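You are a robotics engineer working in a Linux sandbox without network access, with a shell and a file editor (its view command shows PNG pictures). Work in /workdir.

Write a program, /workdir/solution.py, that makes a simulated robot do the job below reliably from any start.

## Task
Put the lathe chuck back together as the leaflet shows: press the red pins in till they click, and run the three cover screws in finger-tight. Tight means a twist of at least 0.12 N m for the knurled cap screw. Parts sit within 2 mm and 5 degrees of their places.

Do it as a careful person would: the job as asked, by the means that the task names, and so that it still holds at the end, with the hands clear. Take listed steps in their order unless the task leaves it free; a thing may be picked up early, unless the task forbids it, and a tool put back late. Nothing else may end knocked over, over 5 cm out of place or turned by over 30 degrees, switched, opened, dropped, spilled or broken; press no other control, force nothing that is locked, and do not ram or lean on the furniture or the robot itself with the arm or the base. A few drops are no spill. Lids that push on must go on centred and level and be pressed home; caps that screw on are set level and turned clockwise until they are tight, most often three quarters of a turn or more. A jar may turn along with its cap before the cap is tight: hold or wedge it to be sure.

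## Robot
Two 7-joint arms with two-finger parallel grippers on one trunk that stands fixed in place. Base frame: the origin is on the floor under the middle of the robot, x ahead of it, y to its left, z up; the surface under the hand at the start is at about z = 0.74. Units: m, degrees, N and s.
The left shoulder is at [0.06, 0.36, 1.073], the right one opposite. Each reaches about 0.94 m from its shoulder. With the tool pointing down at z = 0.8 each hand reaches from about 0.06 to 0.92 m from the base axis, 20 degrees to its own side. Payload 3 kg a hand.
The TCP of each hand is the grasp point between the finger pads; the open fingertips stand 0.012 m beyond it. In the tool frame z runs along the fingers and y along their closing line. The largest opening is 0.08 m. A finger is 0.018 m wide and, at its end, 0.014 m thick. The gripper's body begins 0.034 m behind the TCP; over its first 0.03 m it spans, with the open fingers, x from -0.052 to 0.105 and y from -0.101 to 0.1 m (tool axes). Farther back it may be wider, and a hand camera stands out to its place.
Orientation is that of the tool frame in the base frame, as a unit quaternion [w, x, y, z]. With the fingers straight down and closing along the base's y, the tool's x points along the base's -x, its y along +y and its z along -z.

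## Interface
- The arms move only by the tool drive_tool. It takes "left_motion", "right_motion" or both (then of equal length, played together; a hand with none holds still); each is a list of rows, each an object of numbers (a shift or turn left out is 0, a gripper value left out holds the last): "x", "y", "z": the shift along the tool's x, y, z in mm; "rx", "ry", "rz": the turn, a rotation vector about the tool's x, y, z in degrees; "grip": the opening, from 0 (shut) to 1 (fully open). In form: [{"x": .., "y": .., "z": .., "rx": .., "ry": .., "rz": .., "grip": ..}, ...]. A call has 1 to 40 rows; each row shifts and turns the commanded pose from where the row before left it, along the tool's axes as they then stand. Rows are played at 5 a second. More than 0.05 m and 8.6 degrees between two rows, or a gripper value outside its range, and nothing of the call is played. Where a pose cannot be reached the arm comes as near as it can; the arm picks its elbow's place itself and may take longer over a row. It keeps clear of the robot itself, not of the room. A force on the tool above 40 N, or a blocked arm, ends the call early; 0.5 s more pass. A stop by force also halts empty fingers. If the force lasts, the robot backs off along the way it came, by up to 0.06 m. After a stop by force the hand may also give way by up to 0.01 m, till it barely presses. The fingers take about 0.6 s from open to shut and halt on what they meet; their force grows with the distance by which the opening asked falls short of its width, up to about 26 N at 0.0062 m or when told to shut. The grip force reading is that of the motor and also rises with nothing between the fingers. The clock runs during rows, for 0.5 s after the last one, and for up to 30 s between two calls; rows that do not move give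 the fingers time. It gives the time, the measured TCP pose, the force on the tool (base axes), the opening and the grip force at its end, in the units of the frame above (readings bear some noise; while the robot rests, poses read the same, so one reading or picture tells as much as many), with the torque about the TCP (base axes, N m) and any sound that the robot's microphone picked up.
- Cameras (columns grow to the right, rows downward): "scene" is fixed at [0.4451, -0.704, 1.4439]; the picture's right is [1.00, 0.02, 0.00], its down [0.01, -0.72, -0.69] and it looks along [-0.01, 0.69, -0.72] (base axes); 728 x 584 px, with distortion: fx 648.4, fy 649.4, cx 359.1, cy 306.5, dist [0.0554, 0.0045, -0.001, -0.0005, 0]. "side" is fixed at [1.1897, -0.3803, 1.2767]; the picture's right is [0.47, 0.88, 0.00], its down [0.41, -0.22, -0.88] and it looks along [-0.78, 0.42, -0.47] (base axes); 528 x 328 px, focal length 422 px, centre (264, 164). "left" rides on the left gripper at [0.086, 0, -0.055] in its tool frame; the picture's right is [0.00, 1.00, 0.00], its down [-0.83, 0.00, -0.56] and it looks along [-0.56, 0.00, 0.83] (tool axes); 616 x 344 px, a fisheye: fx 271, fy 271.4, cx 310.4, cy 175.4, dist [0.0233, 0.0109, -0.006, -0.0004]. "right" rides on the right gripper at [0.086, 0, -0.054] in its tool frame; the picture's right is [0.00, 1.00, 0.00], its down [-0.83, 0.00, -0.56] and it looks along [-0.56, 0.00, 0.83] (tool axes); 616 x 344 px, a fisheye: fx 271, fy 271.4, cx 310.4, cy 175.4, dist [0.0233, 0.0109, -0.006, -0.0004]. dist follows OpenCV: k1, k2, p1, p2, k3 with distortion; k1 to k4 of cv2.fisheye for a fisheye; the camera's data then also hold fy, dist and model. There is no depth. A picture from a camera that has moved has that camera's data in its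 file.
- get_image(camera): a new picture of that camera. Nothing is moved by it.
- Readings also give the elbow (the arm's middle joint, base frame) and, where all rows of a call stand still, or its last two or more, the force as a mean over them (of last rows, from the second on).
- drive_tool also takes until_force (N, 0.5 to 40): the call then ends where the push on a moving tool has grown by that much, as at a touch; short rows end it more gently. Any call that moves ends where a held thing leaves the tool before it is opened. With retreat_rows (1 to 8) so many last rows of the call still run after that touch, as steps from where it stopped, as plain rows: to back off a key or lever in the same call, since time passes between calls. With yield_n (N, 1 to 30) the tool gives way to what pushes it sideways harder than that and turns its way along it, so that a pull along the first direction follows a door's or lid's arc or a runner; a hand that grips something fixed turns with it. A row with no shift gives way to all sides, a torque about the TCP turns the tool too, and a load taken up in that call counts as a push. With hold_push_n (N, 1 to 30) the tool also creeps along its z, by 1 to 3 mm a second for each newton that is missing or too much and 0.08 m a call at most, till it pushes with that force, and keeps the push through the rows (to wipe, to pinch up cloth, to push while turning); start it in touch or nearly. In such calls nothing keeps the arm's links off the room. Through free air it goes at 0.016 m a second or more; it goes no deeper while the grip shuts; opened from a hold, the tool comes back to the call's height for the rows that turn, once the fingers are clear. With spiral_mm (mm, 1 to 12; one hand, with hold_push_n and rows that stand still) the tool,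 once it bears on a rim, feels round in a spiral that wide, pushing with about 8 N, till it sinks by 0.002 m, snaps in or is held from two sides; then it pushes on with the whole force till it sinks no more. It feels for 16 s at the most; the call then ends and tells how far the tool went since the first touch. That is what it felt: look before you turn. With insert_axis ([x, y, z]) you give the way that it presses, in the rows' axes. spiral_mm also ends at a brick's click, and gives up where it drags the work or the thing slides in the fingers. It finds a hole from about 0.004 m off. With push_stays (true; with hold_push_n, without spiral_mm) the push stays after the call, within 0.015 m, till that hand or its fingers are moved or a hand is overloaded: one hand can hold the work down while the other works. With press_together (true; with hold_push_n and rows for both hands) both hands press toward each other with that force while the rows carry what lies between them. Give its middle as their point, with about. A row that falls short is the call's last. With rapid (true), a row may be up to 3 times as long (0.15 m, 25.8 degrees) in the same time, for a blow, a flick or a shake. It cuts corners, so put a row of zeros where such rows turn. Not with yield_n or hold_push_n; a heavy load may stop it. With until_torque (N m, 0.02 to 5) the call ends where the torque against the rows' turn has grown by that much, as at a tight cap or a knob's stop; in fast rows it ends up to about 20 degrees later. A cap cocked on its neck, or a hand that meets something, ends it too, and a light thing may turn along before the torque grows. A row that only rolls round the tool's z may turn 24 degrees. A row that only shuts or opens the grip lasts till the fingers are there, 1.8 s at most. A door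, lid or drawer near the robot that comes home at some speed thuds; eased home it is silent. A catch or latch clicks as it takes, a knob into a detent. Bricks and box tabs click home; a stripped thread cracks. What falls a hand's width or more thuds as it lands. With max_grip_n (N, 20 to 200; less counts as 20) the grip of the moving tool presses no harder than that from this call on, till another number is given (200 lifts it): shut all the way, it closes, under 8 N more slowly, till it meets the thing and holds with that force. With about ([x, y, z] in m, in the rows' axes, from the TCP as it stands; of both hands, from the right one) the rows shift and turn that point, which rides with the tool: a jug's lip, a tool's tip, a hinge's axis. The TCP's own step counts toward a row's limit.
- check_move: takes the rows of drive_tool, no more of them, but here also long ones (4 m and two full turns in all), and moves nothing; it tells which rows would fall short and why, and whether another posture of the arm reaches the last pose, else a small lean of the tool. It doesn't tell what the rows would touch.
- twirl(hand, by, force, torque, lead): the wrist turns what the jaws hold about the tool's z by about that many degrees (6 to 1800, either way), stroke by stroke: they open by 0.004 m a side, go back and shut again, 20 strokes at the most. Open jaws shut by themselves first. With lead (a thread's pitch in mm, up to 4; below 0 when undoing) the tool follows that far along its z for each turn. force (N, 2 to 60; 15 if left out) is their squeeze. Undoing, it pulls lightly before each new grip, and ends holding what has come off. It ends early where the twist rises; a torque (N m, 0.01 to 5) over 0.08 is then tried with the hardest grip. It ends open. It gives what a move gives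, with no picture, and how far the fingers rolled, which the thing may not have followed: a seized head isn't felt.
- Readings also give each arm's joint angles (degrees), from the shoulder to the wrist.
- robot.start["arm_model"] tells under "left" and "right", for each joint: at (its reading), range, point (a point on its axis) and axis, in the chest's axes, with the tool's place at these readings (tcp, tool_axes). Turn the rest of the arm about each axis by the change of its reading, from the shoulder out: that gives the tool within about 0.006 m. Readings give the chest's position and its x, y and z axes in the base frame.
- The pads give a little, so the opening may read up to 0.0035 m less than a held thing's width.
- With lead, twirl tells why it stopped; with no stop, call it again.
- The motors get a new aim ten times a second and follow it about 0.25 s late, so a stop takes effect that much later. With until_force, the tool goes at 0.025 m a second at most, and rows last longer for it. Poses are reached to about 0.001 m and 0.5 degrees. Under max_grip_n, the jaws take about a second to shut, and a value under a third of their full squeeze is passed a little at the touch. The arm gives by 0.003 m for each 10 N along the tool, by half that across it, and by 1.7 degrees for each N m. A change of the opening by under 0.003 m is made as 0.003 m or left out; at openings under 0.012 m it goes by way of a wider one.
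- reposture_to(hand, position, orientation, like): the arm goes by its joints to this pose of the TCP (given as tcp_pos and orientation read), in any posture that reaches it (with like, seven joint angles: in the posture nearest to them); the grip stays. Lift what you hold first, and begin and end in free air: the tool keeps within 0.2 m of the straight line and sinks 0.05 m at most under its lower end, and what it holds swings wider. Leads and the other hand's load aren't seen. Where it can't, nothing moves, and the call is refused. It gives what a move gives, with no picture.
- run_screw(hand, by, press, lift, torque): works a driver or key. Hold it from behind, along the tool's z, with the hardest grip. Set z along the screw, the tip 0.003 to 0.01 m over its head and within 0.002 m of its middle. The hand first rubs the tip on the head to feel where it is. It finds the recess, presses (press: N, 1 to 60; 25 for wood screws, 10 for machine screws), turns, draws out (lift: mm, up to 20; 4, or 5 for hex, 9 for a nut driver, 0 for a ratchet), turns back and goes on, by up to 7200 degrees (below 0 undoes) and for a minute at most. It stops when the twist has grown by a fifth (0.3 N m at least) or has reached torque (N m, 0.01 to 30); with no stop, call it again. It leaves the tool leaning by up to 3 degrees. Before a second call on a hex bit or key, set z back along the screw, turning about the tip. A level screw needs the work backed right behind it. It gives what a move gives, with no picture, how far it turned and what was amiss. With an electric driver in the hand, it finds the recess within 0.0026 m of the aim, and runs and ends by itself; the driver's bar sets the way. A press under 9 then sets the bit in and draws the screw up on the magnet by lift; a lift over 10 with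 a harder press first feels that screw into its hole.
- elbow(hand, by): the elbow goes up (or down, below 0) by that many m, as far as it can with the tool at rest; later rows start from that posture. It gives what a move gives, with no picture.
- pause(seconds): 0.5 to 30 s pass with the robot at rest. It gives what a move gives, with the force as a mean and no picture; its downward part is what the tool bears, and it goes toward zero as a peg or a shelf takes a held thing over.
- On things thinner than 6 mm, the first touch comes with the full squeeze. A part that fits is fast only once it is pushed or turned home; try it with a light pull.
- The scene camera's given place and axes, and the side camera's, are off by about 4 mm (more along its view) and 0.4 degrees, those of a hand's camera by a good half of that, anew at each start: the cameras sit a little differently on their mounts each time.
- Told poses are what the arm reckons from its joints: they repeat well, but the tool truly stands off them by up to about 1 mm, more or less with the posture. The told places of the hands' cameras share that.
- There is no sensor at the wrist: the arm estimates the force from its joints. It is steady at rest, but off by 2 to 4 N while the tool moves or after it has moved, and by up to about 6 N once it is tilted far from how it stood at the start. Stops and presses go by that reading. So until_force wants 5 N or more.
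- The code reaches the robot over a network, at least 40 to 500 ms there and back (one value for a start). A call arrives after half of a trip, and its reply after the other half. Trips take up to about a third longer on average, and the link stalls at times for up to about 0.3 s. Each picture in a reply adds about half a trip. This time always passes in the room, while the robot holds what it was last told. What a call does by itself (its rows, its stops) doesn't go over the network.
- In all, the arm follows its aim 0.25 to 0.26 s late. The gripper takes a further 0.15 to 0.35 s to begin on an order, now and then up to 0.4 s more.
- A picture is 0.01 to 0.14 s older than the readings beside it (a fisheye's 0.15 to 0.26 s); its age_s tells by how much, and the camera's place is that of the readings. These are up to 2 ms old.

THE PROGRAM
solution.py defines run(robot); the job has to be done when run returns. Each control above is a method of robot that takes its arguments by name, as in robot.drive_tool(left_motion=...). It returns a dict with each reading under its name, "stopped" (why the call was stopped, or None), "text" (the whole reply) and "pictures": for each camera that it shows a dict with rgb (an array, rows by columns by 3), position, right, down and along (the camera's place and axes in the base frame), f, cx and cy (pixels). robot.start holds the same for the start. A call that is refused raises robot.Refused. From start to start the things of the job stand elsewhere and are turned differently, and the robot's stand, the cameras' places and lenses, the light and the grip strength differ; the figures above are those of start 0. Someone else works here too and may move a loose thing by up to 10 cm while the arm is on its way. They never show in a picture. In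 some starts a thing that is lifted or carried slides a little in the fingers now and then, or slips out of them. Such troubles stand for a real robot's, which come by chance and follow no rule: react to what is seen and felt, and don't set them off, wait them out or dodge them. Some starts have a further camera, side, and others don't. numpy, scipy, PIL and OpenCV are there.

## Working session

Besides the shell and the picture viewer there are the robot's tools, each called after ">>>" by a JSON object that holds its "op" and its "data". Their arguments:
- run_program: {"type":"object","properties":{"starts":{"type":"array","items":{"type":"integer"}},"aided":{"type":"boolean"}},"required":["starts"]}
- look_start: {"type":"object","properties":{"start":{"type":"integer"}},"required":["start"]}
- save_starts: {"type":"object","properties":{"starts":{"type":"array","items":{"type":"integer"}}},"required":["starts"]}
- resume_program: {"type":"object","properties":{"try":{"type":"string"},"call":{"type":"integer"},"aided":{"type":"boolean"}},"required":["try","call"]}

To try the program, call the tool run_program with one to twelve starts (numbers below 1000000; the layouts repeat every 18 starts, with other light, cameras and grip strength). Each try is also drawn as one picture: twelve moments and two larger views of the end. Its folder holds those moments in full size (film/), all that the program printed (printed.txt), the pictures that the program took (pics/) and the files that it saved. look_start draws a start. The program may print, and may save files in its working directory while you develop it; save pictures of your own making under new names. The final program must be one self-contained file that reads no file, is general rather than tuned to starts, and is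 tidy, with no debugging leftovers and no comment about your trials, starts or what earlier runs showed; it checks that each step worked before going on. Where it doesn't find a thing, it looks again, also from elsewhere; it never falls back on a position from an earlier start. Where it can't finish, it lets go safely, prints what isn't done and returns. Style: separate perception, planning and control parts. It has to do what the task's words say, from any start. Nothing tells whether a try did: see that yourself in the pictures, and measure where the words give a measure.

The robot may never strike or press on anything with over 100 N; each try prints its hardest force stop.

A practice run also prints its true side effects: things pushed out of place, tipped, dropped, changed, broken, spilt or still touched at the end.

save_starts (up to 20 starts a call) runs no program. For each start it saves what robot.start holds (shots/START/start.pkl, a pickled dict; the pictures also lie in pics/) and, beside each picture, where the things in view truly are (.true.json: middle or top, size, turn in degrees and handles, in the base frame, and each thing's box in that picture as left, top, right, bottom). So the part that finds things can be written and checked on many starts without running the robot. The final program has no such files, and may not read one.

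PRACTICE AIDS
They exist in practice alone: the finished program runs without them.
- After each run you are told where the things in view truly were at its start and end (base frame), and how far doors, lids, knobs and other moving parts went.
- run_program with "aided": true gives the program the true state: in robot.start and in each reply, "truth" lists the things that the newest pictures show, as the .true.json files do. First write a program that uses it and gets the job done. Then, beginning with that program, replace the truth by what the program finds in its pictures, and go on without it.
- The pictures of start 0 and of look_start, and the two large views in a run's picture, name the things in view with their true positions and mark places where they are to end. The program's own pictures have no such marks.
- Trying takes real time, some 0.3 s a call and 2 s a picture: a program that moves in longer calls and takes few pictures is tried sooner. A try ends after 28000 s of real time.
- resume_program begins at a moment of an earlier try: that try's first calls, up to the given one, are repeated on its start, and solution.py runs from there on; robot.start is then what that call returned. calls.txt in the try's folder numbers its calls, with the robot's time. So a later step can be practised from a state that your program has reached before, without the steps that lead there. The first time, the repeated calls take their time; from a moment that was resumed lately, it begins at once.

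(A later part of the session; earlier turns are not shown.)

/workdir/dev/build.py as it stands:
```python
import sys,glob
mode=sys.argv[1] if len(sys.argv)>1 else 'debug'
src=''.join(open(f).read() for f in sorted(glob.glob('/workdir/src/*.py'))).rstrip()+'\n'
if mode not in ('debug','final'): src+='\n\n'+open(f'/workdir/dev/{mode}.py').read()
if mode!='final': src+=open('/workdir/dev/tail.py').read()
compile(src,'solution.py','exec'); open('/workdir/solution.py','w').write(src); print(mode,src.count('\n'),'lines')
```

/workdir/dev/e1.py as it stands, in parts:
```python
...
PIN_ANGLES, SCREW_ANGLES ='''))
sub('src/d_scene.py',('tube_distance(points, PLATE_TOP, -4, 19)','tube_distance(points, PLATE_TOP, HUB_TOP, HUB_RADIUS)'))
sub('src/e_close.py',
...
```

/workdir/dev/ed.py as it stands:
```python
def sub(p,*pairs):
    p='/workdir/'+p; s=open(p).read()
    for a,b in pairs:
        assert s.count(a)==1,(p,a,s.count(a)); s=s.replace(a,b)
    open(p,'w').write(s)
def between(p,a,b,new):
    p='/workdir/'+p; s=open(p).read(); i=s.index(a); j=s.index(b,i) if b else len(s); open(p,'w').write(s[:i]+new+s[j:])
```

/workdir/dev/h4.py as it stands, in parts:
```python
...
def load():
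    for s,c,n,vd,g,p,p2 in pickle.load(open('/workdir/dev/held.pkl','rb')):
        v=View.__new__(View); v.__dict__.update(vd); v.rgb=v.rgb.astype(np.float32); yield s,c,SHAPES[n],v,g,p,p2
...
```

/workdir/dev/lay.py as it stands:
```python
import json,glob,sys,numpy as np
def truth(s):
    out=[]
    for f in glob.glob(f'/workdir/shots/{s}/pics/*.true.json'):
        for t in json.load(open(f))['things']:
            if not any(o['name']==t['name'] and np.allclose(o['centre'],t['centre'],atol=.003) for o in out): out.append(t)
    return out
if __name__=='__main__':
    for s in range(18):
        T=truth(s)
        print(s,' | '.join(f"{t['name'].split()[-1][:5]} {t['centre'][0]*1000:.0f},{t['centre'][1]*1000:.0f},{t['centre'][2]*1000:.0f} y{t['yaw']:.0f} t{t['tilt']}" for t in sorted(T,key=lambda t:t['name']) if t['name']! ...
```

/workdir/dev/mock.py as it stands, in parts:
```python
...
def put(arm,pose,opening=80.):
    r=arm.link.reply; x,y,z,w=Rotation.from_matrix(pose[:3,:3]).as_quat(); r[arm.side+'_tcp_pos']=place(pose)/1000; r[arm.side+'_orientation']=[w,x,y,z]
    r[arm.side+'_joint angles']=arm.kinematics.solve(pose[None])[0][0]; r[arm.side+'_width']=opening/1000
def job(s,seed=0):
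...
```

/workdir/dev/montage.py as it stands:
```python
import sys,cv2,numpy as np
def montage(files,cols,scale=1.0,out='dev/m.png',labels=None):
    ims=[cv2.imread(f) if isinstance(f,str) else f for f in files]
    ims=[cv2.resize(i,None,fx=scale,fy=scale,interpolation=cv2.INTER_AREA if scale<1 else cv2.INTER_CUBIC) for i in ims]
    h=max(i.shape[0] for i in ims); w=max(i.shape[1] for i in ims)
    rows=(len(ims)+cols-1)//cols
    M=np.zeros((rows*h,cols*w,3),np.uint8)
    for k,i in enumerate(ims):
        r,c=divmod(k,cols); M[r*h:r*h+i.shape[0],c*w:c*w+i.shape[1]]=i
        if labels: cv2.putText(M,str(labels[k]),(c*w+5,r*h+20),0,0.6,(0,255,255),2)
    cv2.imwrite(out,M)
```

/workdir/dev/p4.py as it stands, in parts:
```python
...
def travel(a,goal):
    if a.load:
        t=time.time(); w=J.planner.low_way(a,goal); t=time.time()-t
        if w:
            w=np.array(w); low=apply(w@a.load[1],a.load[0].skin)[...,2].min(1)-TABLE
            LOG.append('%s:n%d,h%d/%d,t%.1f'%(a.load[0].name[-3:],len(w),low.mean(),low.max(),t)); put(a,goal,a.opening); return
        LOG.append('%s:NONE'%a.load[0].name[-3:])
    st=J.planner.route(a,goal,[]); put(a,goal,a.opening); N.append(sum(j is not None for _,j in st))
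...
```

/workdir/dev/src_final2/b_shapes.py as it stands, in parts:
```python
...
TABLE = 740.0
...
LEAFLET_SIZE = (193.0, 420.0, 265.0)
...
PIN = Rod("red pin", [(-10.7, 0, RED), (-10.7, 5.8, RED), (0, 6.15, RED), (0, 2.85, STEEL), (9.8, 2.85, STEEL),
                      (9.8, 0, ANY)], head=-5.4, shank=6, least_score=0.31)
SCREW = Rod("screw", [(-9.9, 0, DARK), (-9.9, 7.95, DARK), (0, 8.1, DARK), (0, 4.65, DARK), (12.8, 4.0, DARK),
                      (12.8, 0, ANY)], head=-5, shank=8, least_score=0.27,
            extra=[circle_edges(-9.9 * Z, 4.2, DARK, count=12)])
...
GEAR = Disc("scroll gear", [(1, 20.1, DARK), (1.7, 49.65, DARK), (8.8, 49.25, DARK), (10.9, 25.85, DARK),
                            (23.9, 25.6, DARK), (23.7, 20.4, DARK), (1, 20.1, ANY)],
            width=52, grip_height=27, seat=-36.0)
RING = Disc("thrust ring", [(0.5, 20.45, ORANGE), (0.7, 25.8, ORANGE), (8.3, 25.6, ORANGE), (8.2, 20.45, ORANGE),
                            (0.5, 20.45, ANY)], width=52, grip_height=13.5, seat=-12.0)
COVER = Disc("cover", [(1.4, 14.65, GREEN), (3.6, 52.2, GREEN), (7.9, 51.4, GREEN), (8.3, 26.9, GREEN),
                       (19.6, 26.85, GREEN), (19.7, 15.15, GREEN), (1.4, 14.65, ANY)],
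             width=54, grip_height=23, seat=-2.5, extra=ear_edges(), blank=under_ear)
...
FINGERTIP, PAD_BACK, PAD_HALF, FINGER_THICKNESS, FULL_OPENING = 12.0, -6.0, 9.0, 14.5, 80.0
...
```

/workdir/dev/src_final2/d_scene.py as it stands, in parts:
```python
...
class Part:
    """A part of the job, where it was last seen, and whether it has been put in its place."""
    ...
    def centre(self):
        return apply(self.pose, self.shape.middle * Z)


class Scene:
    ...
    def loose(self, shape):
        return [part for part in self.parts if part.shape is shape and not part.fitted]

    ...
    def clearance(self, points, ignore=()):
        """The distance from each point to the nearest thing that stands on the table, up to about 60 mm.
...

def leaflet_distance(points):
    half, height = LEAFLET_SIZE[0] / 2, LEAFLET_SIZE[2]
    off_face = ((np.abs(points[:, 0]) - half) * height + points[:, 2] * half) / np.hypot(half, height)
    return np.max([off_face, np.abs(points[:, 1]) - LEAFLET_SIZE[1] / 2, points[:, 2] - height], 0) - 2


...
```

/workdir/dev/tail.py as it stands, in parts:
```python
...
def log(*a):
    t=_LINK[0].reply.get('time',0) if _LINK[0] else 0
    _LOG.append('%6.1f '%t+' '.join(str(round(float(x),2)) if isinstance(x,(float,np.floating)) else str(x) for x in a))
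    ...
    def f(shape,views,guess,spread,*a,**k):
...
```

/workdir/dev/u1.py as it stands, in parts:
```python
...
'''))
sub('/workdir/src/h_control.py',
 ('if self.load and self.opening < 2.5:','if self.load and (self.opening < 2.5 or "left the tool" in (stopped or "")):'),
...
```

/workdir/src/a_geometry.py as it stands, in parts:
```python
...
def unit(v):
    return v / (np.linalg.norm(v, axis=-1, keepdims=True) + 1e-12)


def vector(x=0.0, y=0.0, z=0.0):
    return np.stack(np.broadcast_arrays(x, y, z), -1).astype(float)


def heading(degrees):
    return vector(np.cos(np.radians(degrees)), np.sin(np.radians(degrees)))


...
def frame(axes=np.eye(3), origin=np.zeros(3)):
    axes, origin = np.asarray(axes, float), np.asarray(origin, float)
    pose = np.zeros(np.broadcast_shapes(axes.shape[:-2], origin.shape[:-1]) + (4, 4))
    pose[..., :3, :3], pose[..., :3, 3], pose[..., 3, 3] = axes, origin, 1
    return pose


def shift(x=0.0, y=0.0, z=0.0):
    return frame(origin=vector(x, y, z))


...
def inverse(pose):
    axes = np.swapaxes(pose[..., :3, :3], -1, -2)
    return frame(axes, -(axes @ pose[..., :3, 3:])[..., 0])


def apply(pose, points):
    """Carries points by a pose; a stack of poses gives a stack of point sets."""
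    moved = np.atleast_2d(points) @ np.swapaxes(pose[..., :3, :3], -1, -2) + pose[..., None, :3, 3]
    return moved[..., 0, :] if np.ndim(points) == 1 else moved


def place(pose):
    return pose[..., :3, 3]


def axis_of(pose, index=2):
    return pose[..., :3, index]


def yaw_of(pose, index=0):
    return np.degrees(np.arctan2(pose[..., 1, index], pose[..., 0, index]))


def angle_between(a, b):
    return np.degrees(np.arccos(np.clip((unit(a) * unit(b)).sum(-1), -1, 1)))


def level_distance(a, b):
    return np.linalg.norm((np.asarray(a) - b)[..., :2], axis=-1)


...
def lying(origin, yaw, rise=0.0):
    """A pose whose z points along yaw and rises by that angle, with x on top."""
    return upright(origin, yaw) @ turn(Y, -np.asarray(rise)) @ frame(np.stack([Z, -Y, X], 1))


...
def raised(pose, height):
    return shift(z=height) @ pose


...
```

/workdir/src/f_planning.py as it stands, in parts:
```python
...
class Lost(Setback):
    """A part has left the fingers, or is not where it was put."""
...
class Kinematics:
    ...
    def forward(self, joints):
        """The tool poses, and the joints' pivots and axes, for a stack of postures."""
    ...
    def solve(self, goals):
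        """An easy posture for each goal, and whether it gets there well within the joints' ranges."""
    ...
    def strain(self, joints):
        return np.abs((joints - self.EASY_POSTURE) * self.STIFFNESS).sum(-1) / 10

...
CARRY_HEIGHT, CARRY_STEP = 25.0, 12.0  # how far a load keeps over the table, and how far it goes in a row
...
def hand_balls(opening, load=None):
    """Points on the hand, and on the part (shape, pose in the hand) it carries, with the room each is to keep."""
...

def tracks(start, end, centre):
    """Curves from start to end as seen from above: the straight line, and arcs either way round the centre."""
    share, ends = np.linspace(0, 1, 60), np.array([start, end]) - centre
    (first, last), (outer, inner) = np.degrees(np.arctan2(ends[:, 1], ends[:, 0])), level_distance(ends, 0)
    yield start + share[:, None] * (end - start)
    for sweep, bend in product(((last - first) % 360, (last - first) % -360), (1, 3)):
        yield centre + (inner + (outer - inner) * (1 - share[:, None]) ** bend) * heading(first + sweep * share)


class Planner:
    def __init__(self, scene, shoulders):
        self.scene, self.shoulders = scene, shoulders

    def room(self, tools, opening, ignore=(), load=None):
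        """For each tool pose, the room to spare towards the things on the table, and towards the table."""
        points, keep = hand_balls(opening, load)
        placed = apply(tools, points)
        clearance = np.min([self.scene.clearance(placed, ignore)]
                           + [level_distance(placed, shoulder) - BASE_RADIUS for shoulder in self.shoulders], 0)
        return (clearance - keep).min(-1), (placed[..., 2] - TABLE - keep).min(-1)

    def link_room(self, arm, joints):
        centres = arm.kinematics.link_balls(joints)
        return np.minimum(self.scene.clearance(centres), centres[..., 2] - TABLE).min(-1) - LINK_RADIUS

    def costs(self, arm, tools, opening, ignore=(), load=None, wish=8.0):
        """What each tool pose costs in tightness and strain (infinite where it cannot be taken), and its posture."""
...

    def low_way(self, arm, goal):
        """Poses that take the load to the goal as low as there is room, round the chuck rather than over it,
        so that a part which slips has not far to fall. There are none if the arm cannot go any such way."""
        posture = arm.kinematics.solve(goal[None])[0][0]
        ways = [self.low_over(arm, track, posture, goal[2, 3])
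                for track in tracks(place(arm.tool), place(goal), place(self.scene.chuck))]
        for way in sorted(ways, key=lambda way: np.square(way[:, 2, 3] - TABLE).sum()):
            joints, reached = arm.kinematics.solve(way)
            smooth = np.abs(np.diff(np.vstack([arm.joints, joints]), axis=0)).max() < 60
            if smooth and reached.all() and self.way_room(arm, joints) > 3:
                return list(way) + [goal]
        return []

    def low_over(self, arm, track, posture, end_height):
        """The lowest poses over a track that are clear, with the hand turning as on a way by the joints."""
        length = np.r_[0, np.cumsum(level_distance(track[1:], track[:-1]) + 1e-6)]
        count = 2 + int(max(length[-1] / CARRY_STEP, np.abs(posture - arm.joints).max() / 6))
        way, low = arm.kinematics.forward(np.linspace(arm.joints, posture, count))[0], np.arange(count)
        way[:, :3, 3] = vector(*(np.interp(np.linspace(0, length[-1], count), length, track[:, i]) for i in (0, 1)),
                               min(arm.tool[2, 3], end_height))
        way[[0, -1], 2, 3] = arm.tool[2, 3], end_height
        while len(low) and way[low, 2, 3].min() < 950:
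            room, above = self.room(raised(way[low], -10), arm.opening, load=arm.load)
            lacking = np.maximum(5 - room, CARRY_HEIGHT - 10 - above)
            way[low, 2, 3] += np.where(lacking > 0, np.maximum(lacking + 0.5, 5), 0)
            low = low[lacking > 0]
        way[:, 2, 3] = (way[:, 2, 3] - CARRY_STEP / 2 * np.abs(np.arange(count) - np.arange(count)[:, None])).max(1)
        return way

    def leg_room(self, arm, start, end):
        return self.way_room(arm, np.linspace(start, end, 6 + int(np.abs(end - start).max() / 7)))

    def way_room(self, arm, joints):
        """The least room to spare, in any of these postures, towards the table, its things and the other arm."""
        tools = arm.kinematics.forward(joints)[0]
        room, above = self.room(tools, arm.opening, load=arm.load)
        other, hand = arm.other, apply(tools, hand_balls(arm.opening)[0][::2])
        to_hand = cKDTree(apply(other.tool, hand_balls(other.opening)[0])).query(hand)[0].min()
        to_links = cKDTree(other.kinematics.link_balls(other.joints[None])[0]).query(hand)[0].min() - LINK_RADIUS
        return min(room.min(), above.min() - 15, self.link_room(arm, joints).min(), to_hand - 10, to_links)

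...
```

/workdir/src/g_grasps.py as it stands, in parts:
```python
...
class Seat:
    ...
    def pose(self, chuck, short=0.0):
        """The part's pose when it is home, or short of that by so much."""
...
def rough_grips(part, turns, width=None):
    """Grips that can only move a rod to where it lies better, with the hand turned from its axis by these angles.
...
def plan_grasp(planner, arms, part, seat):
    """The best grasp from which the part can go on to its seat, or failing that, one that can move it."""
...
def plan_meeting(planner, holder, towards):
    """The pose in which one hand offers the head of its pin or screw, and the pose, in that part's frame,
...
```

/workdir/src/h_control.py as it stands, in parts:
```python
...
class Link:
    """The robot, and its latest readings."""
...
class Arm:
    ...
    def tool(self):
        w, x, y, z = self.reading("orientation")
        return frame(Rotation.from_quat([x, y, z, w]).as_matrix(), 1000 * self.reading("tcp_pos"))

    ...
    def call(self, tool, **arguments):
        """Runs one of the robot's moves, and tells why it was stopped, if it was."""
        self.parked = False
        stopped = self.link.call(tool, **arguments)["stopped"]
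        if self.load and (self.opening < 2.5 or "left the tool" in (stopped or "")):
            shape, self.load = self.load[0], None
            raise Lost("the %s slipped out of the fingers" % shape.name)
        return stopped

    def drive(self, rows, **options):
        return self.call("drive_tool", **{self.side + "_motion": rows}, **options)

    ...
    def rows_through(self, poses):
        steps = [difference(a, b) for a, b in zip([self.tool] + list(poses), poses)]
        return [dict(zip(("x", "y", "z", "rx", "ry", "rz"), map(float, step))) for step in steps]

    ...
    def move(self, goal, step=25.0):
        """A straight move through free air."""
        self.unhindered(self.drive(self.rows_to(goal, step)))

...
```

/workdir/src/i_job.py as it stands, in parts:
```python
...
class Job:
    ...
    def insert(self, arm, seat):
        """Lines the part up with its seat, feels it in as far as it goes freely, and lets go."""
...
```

```bash
cd /workdir && python - <<'E'
import glob,cv2,numpy as np
fs=sorted(glob.glob('/workdir/runs/038_start10805/pics/*.png'),key=lambda f:int(f.split('/')[-1].split('_')[0]))
fs=[f for f in fs if not f.split('/')[-1].startswith('000')]
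ims=[cv2.imread(f) for f in fs[-2:]+fs[-7:-5]]
print(fs[-2:]+fs[-7:-5])
cv2.imwrite('/workdir/dev/m.png',np.vstack([np.hstack(ims[:2]),np.hstack(ims[2:])]))
E
sed -n 164,173p src/b_shapes.py
```

```text
['/workdir/runs/038_start10805/pics/1097_right.png', '/workdir/runs/038_start10805/pics/1099_right.png', '/workdir/runs/038_start10805/pics/1085_left.png', '/workdir/runs/038_start10805/pics/1087_left.png']
        yield circle_edges(hole, 5 if hole[0] > 30 else 3.3, DARK, count=8)


def leaflet_edges():
    x, y, height = LEAFLET_SIZE[0] / 2, LEAFLET_SIZE[1] / 2, LEAFLET_SIZE[2]
    yield line_edges((-x, -y, 0), (-x, y, 0), -X, 30, STEEL)
    for sign in (-1, 1):
        yield line_edges((-x, sign * y, 0), (-x / 2, sign * y, height / 2), sign * Y, 15, STEEL)
```

View /workdir/dev/m.png

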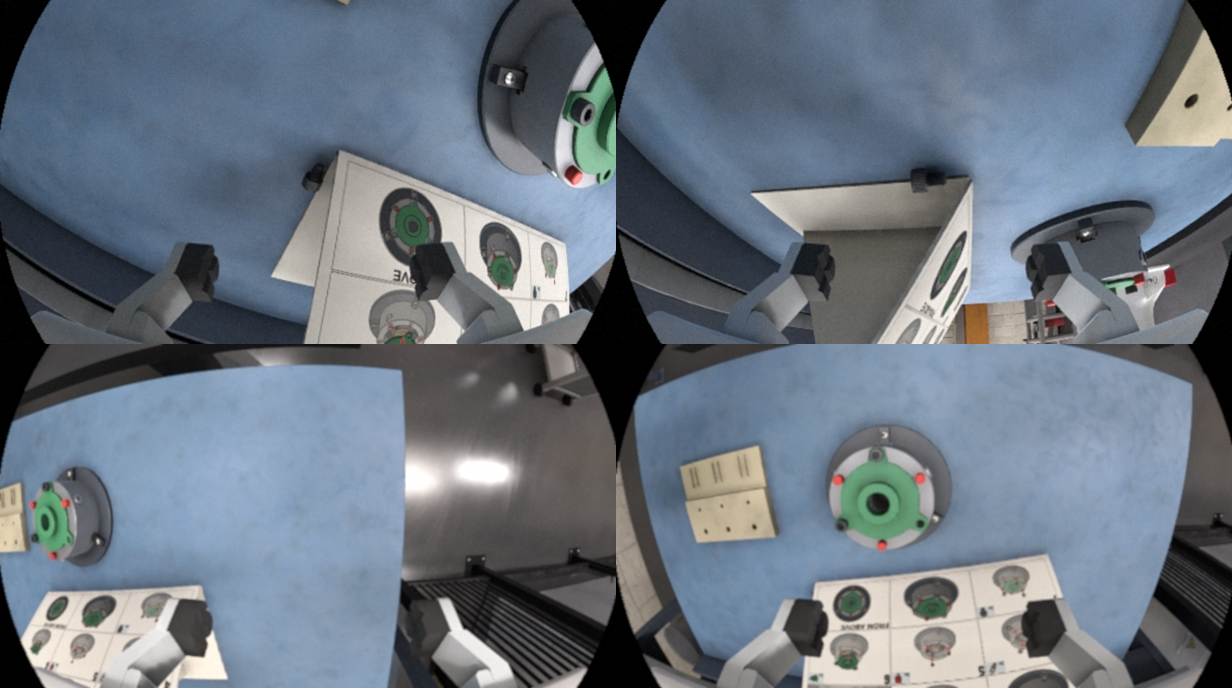

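```bash
cd /workdir/dev && cat > p8.py <<'E'
from mock import *
import core
mode=sys.argv[1]
def hollow(points):
    half, height = LEAFLET_SIZE[0] / 2, LEAFLET_SIZE[2]
    off_face = ((np.abs(points[:, 0]) - half) * height + points[:, 2] * half) / np.hypot(half, height)
    beyond = np.abs(points[:, 1]) - LEAFLET_SIZE[1] / 2
    mouth = np.min([-off_face - 26, points[:, 2] - 4, beyond + 45], 0)
    return np.max([off_face, beyond, points[:, 2] - height, mouth], 0) - 2
if mode=='hollow': core.leaflet_distance=hollow
for s in (5,17):
    J=job(s); P=J.planner; sc=J.scene
    sc.parts=[p for p in sc.parts if p.shape is not SCREW and p.shape is not PIN]
    spots=[(x,-210-g,y) for g,y in ((8.5,0),(25,40)) for x in (-85,-65,-35,0,40,75)]+[(-96.5-8.5,y,90) for y in (-180,-60,60)]
    out=[]
    for x,y,yaw in spots:
        part=Part(SCREW,sc.leaflet@lying(vector(x,y,8),yaw)@shift(z=-SCREW.middle)); sc.parts.append(part)
        try: g=plan_grasp(P,[J.right,J.left],part,J.seats[-1]); out.append(('D' if g.direct else 'r' if g.width else '?')+'%d'%angle_between(axis_of(g.tool),-Z))
        except Setback: out.append('--')
        sc.parts.remove(part)
    print(mode,s,' '.join(out[:6]),'|',' '.join(out[6:12]),'|',' '.join(out[12:]),flush=True)
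E
export OMP_NUM_THREADS=1; (timeout 550 python p8.py solid & timeout 550 python p8.py hollow; wait)
```

```text
hollow 5 ?18 -- -- -- -- -- | r22 -- -- -- -- ?45 | -- -- --
solid 5 ?18 -- -- -- -- -- | r22 -- -- -- -- -- | -- -- --
hollow 17 ?18 -- -- -- -- -- | r22 -- -- -- -- ?45 | -- -- --
solid 17 ?18 -- -- -- -- -- | r22 -- -- -- -- ?45 | -- -- --
```

```bash
cd /workdir/dev && grep -n "def finger_boxes" -A8 ../src/b_shapes.py; grep -n "^PAD_HALF\|^FINGERTIP\|PAD_BACK =" ../src/*.py; cat > p9.py <<'E'
from mock import *
for s in (5,0,13):
  J=job(s); P=J.planner; sc=J.scene; a=J.right
  sc.parts=[p for p in sc.parts if p.shape not in (SCREW,PIN,GEAR,RING,COVER)]
  for y in (-180,-60):
    part=Part(SCREW,sc.leaflet@lying(vector(-105,y,8),90)@shift(z=-SCREW.middle))
    for g in rough_grips(part,(90,270))[1:]:
        T=g.tools; room,above=P.room(T,g.opening); j,ok=a.kinematics.solve(T); st=a.kinematics.strain(j); lr=P.link_room(a,j)
        k=(room>0)&(above>-.1)
        print(s,y,part.centre.round(),len(T),'room',(room>0).sum(),'above',(above>-.1).sum(),'both',k.sum(),'ik',(k&ok).sum(),'strain',(k&ok&(st<3)).sum(),'link',(k&ok&(lr>0)).sum(), 'best',np.where(above>-.1,room,-99).max().round(1))
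        i=np.where(above>-.1,room,-99).argmax(); pts,keep=hand_balls(g.opening); c=sc.clearance(apply(T[i],pts))-keep
        print('    worst pt',pts[c.argmin()],'axis',axis_of(T[i]),axis_of(T[i],0),'link',lr[i].round(),j[i].round(),ok[i])
E
OMP_NUM_THREADS=1 python p9.py
```

```text
207:def finger_boxes(opening):
208-    """The fingers as boxes (low corner, high corner) in the tool's frame."""
209-    steps = np.array([[(-PAD_HALF, 0, PAD_BACK), (PAD_HALF, FINGER_THICKNESS, FINGERTIP)],
210-                      [(-10, 9, -15), (10, 21, PAD_BACK)], [(-11, 12, -34), (11, 28, -15)]]) + opening / 2 * Y
211-    return np.concatenate([steps, np.sort(steps * [1, -1, 1], axis=1)])
212-
213-
214-def pad_shape(opening, mount):
215-    """The edges of the dark finger pads, in the frame of a camera with this mount."""
../src/b_shapes.py:203:FINGERTIP, PAD_BACK, PAD_HALF, FINGER_THICKNESS, FULL_OPENING = 12.0, -6.0, 9.0, 14.5, 80.0
5 -180 [ 628. -166.  748.] 216 room 4 above 130 both 0 ik 0 strain 0 link 0 best -0.2
    worst pt [-9.   13.85 12.  ] axis [ 0.37  0.05 -0.93] [-0.92 -0.13 -0.37] link 39.0 [ 29.  39.  -9. 127.  -0.  -7.  15.] True
5 -60 [611. -47. 748.] 216 room 0 above 130 both 0 ik 0 strain 0 link 0 best -11.6
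    worst pt [ 72. -13. -49.] axis [ 0.19  0.03 -0.98] [-0.97 -0.14 -0.19] link 62.0 [ 26.  41.   3. 114. -21.  16.  39.] True
0 -180 [ 773. -143.  748.] 216 room 10 above 130 both 0 ik 0 strain 0 link 0 best -0.2
    worst pt [ 9.   23.52 12.  ] axis [ 0.7   0.12 -0.71] [0.7  0.12 0.71] link 35.0 [  23.   59.   -4.   99.   16.  -22. -184.] True
0 -60 [752. -25. 748.] 216 room 10 above 130 both 0 ik 0 strain 0 link 0 best -0.2
    worst pt [  9.   -28.35  12.  ] axis [ 0.7   0.12 -0.71] [0.7  0.12 0.71] link -5.0 [  47.   64.  -21.   92.   18.  -15. -165.] True
13 -180 [ 775. -131.  748.] 216 room 10 above 130 both 0 ik 0 strain 0 link 0 best -0.2
    worst pt [ 9.   13.85 12.  ] axis [ 0.71  0.02 -0.71] [0.71 0.02 0.71] link 10.0 [  38.   62.  -19.   96.   22.  -17. -170.] True
13 -60 [771. -11. 748.] 216 room 10 above 130 both 0 ik 0 strain 0 link 0 best -0.2
    worst pt [ 9.   18.68 12.  ] axis [ 0.71  0.02 -0.71] [0.71 0.02 0.71] link -21.0 [  53.   69.  -35.   85.   -9.   -5. -123.] True
```

```bash
cd /workdir && cat > /tmp/e2.py <<'E'
import sys; sys.path.insert(0,'/workdir/dev')
from ed import sub,between
between('src/f_planning.py','    def low_way(self, arm, goal):','    def leg_room(self','''    def low_way(self, arm, goal):
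        """Poses that take the load to the goal as low as there is room, round the chuck rather than over it,
        so that a part which slips has not far to fall. There are none if the arm cannot go any such way."""
        def risk(way):
            return np.square(way[:, 2, 3] - TABLE).sum()

        best, least = [], np.inf
        for way in sorted(self.level_ways(arm, goal), key=risk):
            if risk(way) < least and self.lift_clear(arm, way) and risk(way) < least and self.passable(arm, way):
                best, least = list(way) + [goal], risk(way)
        return best

    def level_ways(self, arm, goal):
        """Ways to the goal with no regard to what stands between; the hand turns as it would going by the joints."""
        change = arm.kinematics.solve(goal[None])[0][0] - arm.joints
        ends = np.maximum([arm.tool[2, 3], goal[2, 3]], TABLE + CARRY_HEIGHT + FINGERTIP)
        for track in tracks(place(arm.tool), place(goal), place(self.scene.chuck)):
            length = np.r_[0, np.cumsum(level_distance(track[1:], track[:-1]) + 1e-6)]
            for gone, turned in paces(length[-1] / CARRY_STEP, np.abs(change).max() / 6):
                way = arm.kinematics.forward(arm.joints + turned[:, None] * change)[0]
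                way[:, :3, 3] = vector(*(np.interp(gone * length[-1], length, track[:, i]) for i in (0, 1)), ends.min())
                way[[0, -1], 2, 3] = ends
                yield way

    def lift_clear(self, arm, way):
        """Raises a way, with gentle slopes, until hand and load clear everything; tells whether that worked."""
        heights, rows = way[:, 2, 3], np.arange(len(way))
        low = rows
        while len(low) and heights.max() < 1000:
            room, above = self.room(raised(way[low], -10), arm.opening, load=arm.load)
            lacking = np.maximum(5 - room, CARRY_HEIGHT - 10 - above)
            heights[low] += np.where(lacking > 0, np.maximum(lacking + 0.5, 5), 0)
            low = low[lacking > 0]
        heights[:] = (heights - CARRY_STEP / 2 * np.abs(rows - rows[:, None])).max(1)
        return len(low) == 0

    def passable(self, arm, way):
        joints, reached = arm.kinematics.solve(way)
        smooth = np.abs(np.diff(np.vstack([arm.joints, joints]), axis=0)).max() < 60
        return smooth and reached.all() and self.way_room(arm, joints) > 3

''')
sub('src/f_planning.py',('''class Planner:
''','''def paces(going, turning):
    """How far the hand has gone along its track and through its turn, row by row, given the rows that each takes:
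    both at once, or with the turn made at the start, halfway or at the end."""
    gone, turned, both = (np.linspace(0, 1, 2 + int(rows)) for rows in (going, turning, max(going, turning)))
    yield both, both
    for halt in (0, 0.5, 1):
        before, after = gone[gone < halt], gone[gone > halt]
        yield np.r_[before, np.full(len(turned), halt), after], np.pad(turned, (len(before), len(after)), "edge")


class Planner:
'''))
sub('src/d_scene.py',('''def leaflet_distance(points):
''','''def leaflet_distance(points):
    """The margin shrinks towards the leaflet's foot, so that fingertips may get at a part that lies against it."""
'''),
('''points[:, 2] - height], 0) - 2
''','''points[:, 2] - height], 0) - margin
'''),
('''    return np.max([off_face,''','''    margin = np.interp(points[:, 2], (0, 40), (-4, 2))
    return np.max([off_face,'''))
sub('src/h_control.py',('''        if self.load and (self.opening < 2.5 or "left the tool" in (stopped or "")):
            shape, self.load = self.load[0], None
            raise Lost("the %s slipped out of the fingers" % shape.name)
''','''        for arm in (self, self.other):
            if arm.load and (arm.opening < 2.5 or "(%s hand): the held thing left" % arm.side in (stopped or "")):
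                shape, arm.load = arm.load[0], None
                raise Lost("the %s slipped out of the fingers" % shape.name)
'''))
s=open('dev/tail.py').read()
if 'CARRY' not in s:
    s+='''_lw=Planner.low_way
def _lowway(self,arm,goal):
    t=_time.process_time(); w=_lw(self,arm,goal)
    log('CARRY',arm.load[0].name,'to',place(goal),'n',len(w),'z',np.array([p[2,3] for p in w[::4]]).round().astype(int),'cpu',_time.process_time()-t); return w
Planner.low_way=_lowway
_ir=Link.in_reach
def _inreach(self,**m):
    ok=_ir(self,**m)
    if not ok: log('CARRY NOT IN REACH',self.robot.check_move(**m)['text'][:400].replace('\\n',' | '))
    return ok
Link.in_reach=_inreach
'''
    open('dev/tail.py','w').write(s)
E
python /tmp/e2.py && grep -h -o "stopped[^|]*held thing left the tool" runs/*/log.txt | sed 's/row [0-9]*/row N/' | sort | uniq -c; cd dev; export OMP_NUM_THREADS=1; (timeout 550 python p8.py solid & timeout 550 python p4.py 5 10 13; wait)
```

```text
      8 stopped (left hand): the held thing left the tool
     11 stopped (right hand): the held thing left the tool
     16 stopped in row N (left hand): the held thing left the tool
     11 stopped in row N (right hand): the held thing left the tool
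      2 stopped: stopped (left hand): the held thing left the tool
      4 stopped: stopped in row N (left hand): the held thing left the tool
solid 5 ?18 -- -- -- -- -- | r22 -- -- -- -- -- | ?22 -- ?22
5 l l r r r !lz850 r?v0rz810 rz850 l r22v0rz810s240 r45v0rz850s240 rv0rz850s240 t78 
     ear:n16,h81/90,t2.9 ing:n22,h68/89,t2.6 ion:n38,h36/50,t0.6 ion:n42,h30/45,t0.4 ion:n26,h31/45,t0.2 pin:n37,h45/103,t2.1 pin:n19,h91/114,t0.2 pin:n8,h85/107,t0.9 pin:n29,h37/68,t0.6 pin:n25,h80/86,t0.4 pin:n27,h48/103,t0.8 pin:n39,h87/109,t0.4 ver:n34,h56/95,t4.6 rew:n22,h25/26,t0.2 rew:n29,h37/67,t0.6 rew:n23,h74/95,t0.5 rew:n28,h29/34,t0.7 rew:n28,h48/102,t0.6 rew:n21,h97/110,t0.2 rew:n42,h26/27,t1.0 rew:n24,h51/102,t0.5 rew:n15,h89/102,t0.1
solid 17 ?18 -- -- -- -- -- | r22 -- -- -- -- ?45 | ?22 -- ?45
10 l l r r r !lv0lz810 rz810 rz850 l r?v0rz850s240 rv0rz810s240 rz850s240 t81 
     ear:n48,h46/90,t5.6 ing:n35,h55/89,t3.9 ion:n30,h34/61,t0.5 ion:n38,h32/45,t0.4 ion:n22,h31/45,t0.2 pin:n36,h28/28,t0.2 pin:n31,h36/68,t0.4 pin:n36,h69/88,t0.6 pin:n27,h37/68,t0.2 pin:n23,h76/86,t0.4 pin:n31,h158/198,t4.0 pin:n18,h85/103,t0.2 ver:n18,h83/96,t5.9 rew:n25,h31/36,t0.7 rew:n15,h64/102,t0.5 rew:n20,h90/102,t0.2 rew:n17,h31/43,t0.3 rew:n32,h45/67,t1.1 rew:n25,h69/93,t0.4 rew:n28,h52/102,t0.6 rew:n15,h90/102,t0.2
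13 l r r r r r?12v0rz810 r?11v0rz810 rz810 l rv0rz810s240 r?v0rz810s240 r?v0rz810s240 t91 
     ear:n22,h81/90,t3.8 ing:n17,h79/89,t3.0 ion:n36,h34/45,t0.5 ion:n38,h30/45,t0.4 ion:n23,h33/45,t0.5 pin:n52,h28/36,t3.2 pin:n13,h43/68,t0.3 pin:n24,h68/88,t0.3 pin:n16,h29/34,t0.4 pin:n14,h42/68,t0.4 pin:n29,h76/87,t0.8 pin:n17,h42/68,t0.5 pin:n20,h67/86,t0.2 ver:n35,h56/95,t5.3 rew:n35,h29/34,t1.3 rew:n13,h42/67,t0.3 rew:n31,h73/95,t1.0 rew:n19,h28/28,t0.3 rew:n14,h42/67,t0.4 rew:n31,h64/91,t0.6 rew:n13,h27/28,t0.1 rew:n13,h42/67,t0.3 rew:n20,h73/90,t0.3
```

```bash
cd /workdir && python - <<'E'
import sys; sys.path.insert(0,'/workdir/dev')
from ed import sub
sub('src/f_planning.py',('''    for sweep, bend in product(((last - first) % 360, (last - first) % -360), (1, 3)):
''','''    for sweep, bend in product(((last - first) % 360, (last - first) % -360), (1, 3)) if inner > 30 else ():
'''))
E
cd dev && cat > p10.py <<'E'
from mock import *
J=job(10); P=J.planner; sc=J.scene
part=max(sc.loose(PIN),key=lambda p:p.centre[0]); seat=J.seats[7]
g=plan_grasp(P,[J.right,J.left],part,seat); a=g.arm; print(g.direct,place(g.tool),yaw_of(g.tool)); put(a,raised(g.tool,15),5); a.load=PIN,inverse(g.tool)@part.pose; sc.parts.remove(part)
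offer,take=plan_meeting(P,a,place(seat.pose(sc.chuck))); print(place(offer),yaw_of(offer),a.joints.round(),a.kinematics.solve(offer[None])[0].round())
for k,w in enumerate(P.level_ways(a,offer)):
    ok=P.lift_clear(a,w); j,r=a.kinematics.solve(w)
    print(k,len(w),ok,w[::5,2,3].round(),'reach',r.all(),np.flatnonzero(~r)[:3],'jump',np.abs(np.diff(np.vstack([a.joints,j]),axis=0)).max().round(),'room',P.way_room(a,j).round(1))
E
OMP_NUM_THREADS=1 python p10.py
```

```text
True [ 812.18 -287.24  753.2 ] -78.99999999999999
[ 650. -150.  850.] -90.0 [  4.  61.   2.  68.  -2.  51. -95.] [[  -0.   33.   12.  112.   60.   45. -127.]]
0 19 True [958. 988. 978. 948.] reach True [] jump 16.0 room 8.3
1 30 True [917. 887. 892. 922. 952. 922.] reach True [] jump 14.0 room 8.3
2 30 True [969. 991. 976. 971. 953. 923.] reach True [] jump 17.0 room 7.0
3 30 True [969. 991. 976. 946. 916. 886.] reach True [] jump 17.0 room 12.4
4 160 False [ 920.  950.  973. 1003. 1025. 1035. 1011.  985.  965.  962.  980.  952.  922.  892.  862.  832.  802.  782.  793.  782.  784.  787.  790.  792.  795.  797.  799.  801.  816.  825.  815.  826.] reach False [6 7 8] jump 131.0 room -19.2
5 171 False [ 842.  872.  902.  932.  962.  992. 1021. 1021. 1012.  982.  986. 1016. 1024.  994.  964.  934.  904.  874.  844.  814.  816.  811.  811.  811.  811.  811.  811.  811.  811.  811.  814.  831.  823.
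  820.  850.] reach False [20 21 22] jump 150.0 room -31.4
6 172 False [ 923.  953.  971.  996. 1012. 1022. 1001.  974.  961.  944.  952.  924.  894.  864.  834.  804.  782.  782.  805.  811.  816.  811.  811.  811.  811.  811.  811.  811.  811.  811.  811.  830.  829.
  819.  844.] reach False [7 8 9] jump 150.0 room -20.1
7 171 False [ 923.  953.  971.  996. 1012. 1022. 1001.  974.  961.  944.  952.  924.  894.  864.  834.  804.  782.  782.  782.  782.  782.  782.  782.  782.  782.  782.  782.  782.  791.  799.  787.  787.  790.
  820.  850.] reach False [7 8 9] jump 16.0 room -20.1
8 133 False [ 958.  988. 1010. 1000.  987.  979.  993. 1013. 1012.  982.  952.  922.  892.  862.  832.  802.  788.  786.  789.  792.  795.  798.  805.  803.  817.  816.  838.] reach False [7 8 9] jump 133.0 room -17.6
9 144 False [ 865.  895.  925.  955.  985.  984.  999.  999. 1016. 1025. 1015.  985.  969.  939.  909.  879.  849.  826.  811.  811.  811.  811.  811.  811.  811.  811.  816.  819.  832.] reach False [24 25 26] jump 127.0 room -22.0
10 144 False [ 960.  990. 1010.  997.  979.  975.  991. 1012. 1007.  977.  947.  917.  887.  857.  827.  799.  811.  826.  811.  811.  811.  811.  811.  811.  811.  811.  816.  819.  832.] reach False [7 8 9] jump 127.0 room -18.5
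11 144 False [ 960.  990. 1010.  997.  979.  975.  991. 1012. 1007.  977.  947.  917.  887.  857.  827.  797.  792.  782.  782.  782.  782.  782.  782.  795.  798.  787.  786.  802.  832.] reach False [7 8 9] jump 16.0 room -18.5
12 19 True [961. 991. 973. 943.] reach True [] jump 17.0 room 9.9
13 30 True [917. 887. 885. 915. 945. 915.] reach True [] jump 14.0 room 8.3
14 30 True [970. 994. 973. 960. 945. 915.] reach True [] jump 17.0 room 7.7
15 30 True [970. 994. 973. 943. 913. 883.] reach True [] jump 17.0 room 10.7
16 19 True [957. 987. 984. 954.] reach True [] jump 16.0 room 9.1
17 30 True [917. 887. 897. 927. 957. 927.] reach True [] jump 14.0 room 8.3
18 30 True [969. 995. 980. 978. 961. 931.] reach True [] jump 17.0 room 7.0
19 30 True [969. 995. 980. 950. 920. 890.] reach True [] jump 17.0 room 11.9
```

```bash
cd /workdir && python - <<'E'
import sys; sys.path.insert(0,'/workdir/dev')
from ed import sub,between
between('src/f_planning.py','def tracks(start','def paces(','''def tracks(start, end, centre):
    """Curves from start to end as seen from above: straight, bowed to either side, and round the centre."""
    share, ends = np.linspace(0, 1, 60), np.array([start, end]) - centre
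    (first, last), (outer, inner) = np.degrees(np.arctan2(ends[:, 1], ends[:, 0])), level_distance(ends, 0)
    aside = np.sqrt(share * (1 - share))[:, None] * unit(np.cross(Z, end - start))
    for bow in (0, -100, 100) if inner > 30 else (0,):
        yield start + share[:, None] * (end - start) + bow * aside
    for sweep, bend in product(((last - first) % 360, (last - first) % -360), (1, 3)) if inner > 30 else ():
        yield centre + (inner + (outer - inner) * (1 - share[:, None]) ** bend) * heading(first + sweep * share)


''')
sub('src/f_planning.py',('''        low = rows
''','''        low, wish = rows, np.minimum(self.room(arm.tool[None], arm.opening, load=arm.load)[0] + (rows - 2) / 3, 5)
'''),('np.maximum(5 - room, CARRY','np.maximum(wish[low] - room, CARRY'),('self.way_room(arm, joints) > 3','self.way_room(arm, joints) > 0'))
E
cd dev; OMP_NUM_THREADS=1 python p10.py | cut -c1-150 | head -14; export OMP_NUM_THREADS=1; (timeout 520 python p4.py 3 4 6 8 9 > /tmp/a.txt & timeout 520 python p4.py 5 10 14 16 17 > /tmp/b.txt; wait); cat /tmp/a.txt /tmp/b.txt | sed 's/,t[0-9.]*//g'
```

```text
True [ 812.18 -287.24  753.2 ] -78.99999999999999
[ 650. -150.  850.] -90.0 [  4.  61.   2.  68.  -2.  51. -95.] [[  -0.   33.   12.  112.   60.   45. -127.]]
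0 19 True [959. 989. 978. 948.] reach True [] jump 16.0 room 8.3
1 30 True [832. 862. 892. 922. 952. 922.] reach True [] jump 7.0 room 3.0
2 30 True [968. 992. 976. 971. 953. 923.] reach True [] jump 17.0 room 7.0
3 30 True [968. 992. 976. 946. 916. 886.] reach True [] jump 17.0 room 11.2
4 23 False [942. 972. 995. 995. 965.] reach True [] jump 16.0 room -1.0
5 34 False [856. 886. 916. 946. 976. 994. 964.] reach True [] jump 9.0 room -3.4
6 34 False [936. 966. 983. 990. 991. 994. 964.] reach True [] jump 15.0 room -5.7
7 34 True [972. 994. 993. 985. 955. 925. 895.] reach True [] jump 18.0 room 8.4
8 23 True [782. 795. 825. 819. 838.] reach True [] jump 4.0 room 3.0
9 34 True [782. 782. 805. 811. 811. 811. 832.] reach True [] jump 5.0 room 3.0
10 34 True [863. 893. 899. 869. 839. 811. 832.] reach True [] jump 10.0 room 3.0
11 34 True [863. 893. 899. 869. 839. 809. 832.] reach True [] jump 10.0 room 3.0
3 l l r r r r?v0rz850 rz810 !lz850 l r?12v2rz850s240 rz810s240 rz850s240 t78 
     ear:n40,h50/90 ing:n16,h78/89 ion:n34,h34/45 ion:n38,h32/45 ion:n22,h31/45 pin:n19,h31/35 pin:n14,h67/103 pin:n17,h85/103 pin:n30,h38/68 pin:n32,h70/89 pin:n35,h49/103 pin:n21,h84/103 ver:n31,h60/97 rew:n25,h29/37 rew:n14,h67/102 rew:n21,h89/102 rew:n27,h40/67 rew:n22,h90/99 rew:n27,h52/102 rew:n17,h89/102
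4 l r r r r rz810 rz810 rz810 l rz810s240 r?v0rz810s240 rz850s240 t55 
     ear:n17,h80/90 ing:n18,h73/89 ion:n34,h38/58 ion:n36,h31/45 ion:n20,h32/45 pin:n37,h36/68 pin:n24,h79/90 pin:n28,h45/68 pin:n21,h66/86 pin:n29,h37/68 pin:n14,h77/85 ver:n32,h59/96 rew:n26,h37/67 rew:n25,h70/92 rew:n19,h28/33 rew:n35,h42/67 rew:n24,h69/92 rew:n28,h50/102 rew:n18,h89/102
6 l l r r r r?v0rz810 r?v0rz810 !lz850 l !l12v0lz810s240 rz810s240 r?22v0rz810s240 t70 
     ear:n17,h80/90 ing:n21,h70/89 ion:n34,h34/45 ion:n39,h32/45 ion:n22,h31/45 pin:n27,h28/28 pin:n25,h38/68 pin:n21,h90/110 pin:n27,h32/35 pin:n24,h38/68 pin:n20,h70/86 pin:n21,h57/103 pin:n19,h85/103 ver:n32,h59/95 rew:n29,h24/25 rew:n12,h43/67 rew:n50,h64/93 rew:n23,h45/67 rew:n24,h68/91 rew:n32,h31/37 rew:n25,h38/67 rew:n23,h84/95
8 l l30 r r r !lz810 rz810 rz850 l r11v0rz810s240 rz810s240 rz810s240 t51 
     ear:n53,h44/90 ing:n24,h64/90 ion:n33,h33/45 ion:n39,h30/45 ion:n23,h31/45 pin:n28,h36/68 pin:n13,h70/88 pin:n35,h39/68 pin:n32,h74/100 pin:n36,h45/103 pin:n26,h84/103 ver:n34,h57/99 rew:n25,h30/36 rew:n14,h42/67 rew:n30,h68/94 rew:n40,h36/67 rew:n36,h63/93 rew:n15,h41/67 rew:n20,h70/90
9 l l r !l r !l?12v0lz810 r?v0rz810 rz810 l rv4rz810s240 rv45rz810s240 rz810s240 t82 
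     ear:n45,h47/90 ing:n53,h48/89 ion:n30,h35/45 ion:n41,h28/45 ion:n21,h32/45 pin:n15,h32/40 pin:n28,h38/68 pin:n12,h73/85 pin:n29,h32/38 pin:n28,h37/68 pin:n28,h81/95 pin:n18,h44/68 pin:n24,h67/89 ver:n34,h57/95 rew:n24,h29/37 rew:n13,h42/67 rew:n33,h68/93 rew:n25,h34/40 rew:n14,h42/67 rew:n32,h65/92 rew:n16,h41/67 rew:n17,h77/90
5 l l r r r !lz850 r?v0rz810 rz850 l r22v0rz810s240 r45v0rz850s240 rv0rz850s240 t81 
     ear:n16,h81/90 ing:n22,h68/89 ion:n38,h36/50 ion:n42,h30/45 ion:n26,h31/45 pin:n37,h45/103 pin:n19,h90/113 pin:n14,h32/43 pin:n29,h37/68 pin:n28,h73/88 pin:n27,h48/103 pin:n39,h86/109 ver:n34,h56/95 rew:n22,h25/26 rew:n29,h37/67 rew:n23,h74/95 rew:n28,h29/34 rew:n28,h48/102 rew:n21,h97/110 rew:n42,h26/27 rew:n24,h51/102 rew:n15,h89/102
10 l l r r r !lv0lz810 rz810 rz850 l r?v0rz850s240 rv0rz810s240 rz850s240 t72 
     ear:n48,h46/90 ing:n35,h56/89 ion:n30,h34/61 ion:n38,h32/45 ion:n22,h31/45 pin:n36,h28/28 pin:n31,h36/68 pin:n36,h69/88 pin:n27,h37/68 pin:n23,h70/87 pin:n24,h67/103 pin:n18,h85/103 ver:n18,h83/96 rew:n25,h31/36 rew:n15,h64/102 rew:n20,h90/102 rew:n17,h31/43 rew:n32,h45/67 rew:n25,h69/92 rew:n28,h52/102 rew:n15,h90/102
14 l l !l r r r?v0rz850 r?v0rz810 rv0rz810 l rv0rz810s240 rv0rz810s240 r?11v0rz850s240 t79 
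     ear:n18,h78/90 ing:n55,h44/89 ion:n30,h31/45 ion:n43,h30/45 ion:n26,h31/45 pin:n32,h31/35 pin:n25,h53/103 pin:n22,h90/107 pin:n17,h28/28 pin:n22,h39/68 pin:n19,h73/87 pin:n23,h28/28 pin:n40,h40/68 pin:n20,h74/89 ver:n32,h61/95 rew:n33,h28/28 rew:n29,h37/67 rew:n28,h68/91 rew:n18,h28/28 rew:n32,h49/67 rew:n25,h67/93 rew:n13,h26/27 rew:n13,h69/102 rew:n19,h88/102
16 !r l r r r r?18v0rz850 !lz810 r?34v27rz810 l rv0rz850s240 r?34v0rz810s240 rz850s240 t94 
     ear:n28,h61/90 ing:n15,h81/89 ion:n28,h31/45 ion:n42,h31/45 ion:n25,h31/45 pin:n14,h25/25 pin:n17,h61/103 pin:n17,h84/103 pin:n30,h46/68 pin:n23,h75/89 pin:n24,h28/36 pin:n33,h45/68 pin:n24,h77/89 ver:n41,h51/97 rew:n23,h29/37 rew:n28,h66/102 rew:n21,h88/102 rew:n19,h26/28 rew:n21,h38/67 rew:n26,h69/94 rew:n26,h52/102 rew:n17,h89/102
17 l !r r7 r r !lz810 !lv0lz810 rz850 l rv0rz810s240 rv0rz850s240 rv0rz810s240 t84 
     ear:n17,h81/90 ing:n17,h75/89 ion:n35,h35/48 ion:n38,h29/45 ion:n17,h31/45 pin:n72,h34/68 pin:n16,h69/87 pin:n66,h28/29 pin:n35,h37/68 pin:n16,h68/86 pin:n16,h63/103 pin:n19,h84/103 ver:n36,h55/95 rew:n43,h29/36 rew:n39,h37/67 rew:n29,h78/105 rew:n17,h28/28 rew:n37,h44/102 rew:n20,h91/104 rew:n18,h28/28 rew:n39,h36/67 rew:n22,h73/95
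```

```bash
cd /workdir && python - <<'E'
import sys; sys.path.insert(0,'/workdir/dev')
from ed import sub
sub('src/f_planning.py',('''        low, wish = rows, np.minimum(self.room(arm.tool[None], arm.opening, load=arm.load)[0] + (rows - 2) / 3, 5)
''','''        at_start = max(self.room(arm.tool[None], arm.opening, load=arm.load)[0][0], 1.5)
        low, wish = rows, np.minimum(at_start + (rows - 2) / 3, 5)
'''))
E
cat > dev/x_foot.py <<'E'
# fault injection: the first pin and the first screw are rolled against the leaflet's foot
_ho=Job.hand_over; _todo={PIN:-160,SCREW:-110}
def _hand(self,arm,seat):
    if seat.shape in _todo and arm is self.right:
        y=_todo.pop(seat.shape); L=self.scene.leaflet
        c=[L@lying(vector(-96.5-150,y,33),a)@inverse(arm.load[1]) for a in (90,270)]
        tool=c[int(np.argmin(self.planner.costs(arm,np.array(c),10)[0]))]
        arm.travel(tool); a=arm.tool; d=axis_of(L,0)
        rows=arm.rows_through([a]+[frame(origin=d*s)@a for s in (0,0,-30,-30,-30)]); arm.drive(rows); a=arm.tool
        rows=arm.rows_through([frame(origin=d*s)@a for s in (10,38,66,90)]); rows[0]['grip']=.4
        arm.load=None; arm.drive(rows); arm.move(raised(arm.tool,50)); print('ROLLED',seat.shape.name); log('NOTE rolled')
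        raise Lost('rolled on purpose')
    return _ho(self,arm,seat)
Job.hand_over=_hand
E
python dev/build.py x_foot
```

```text
x_foot 2241 lines
```

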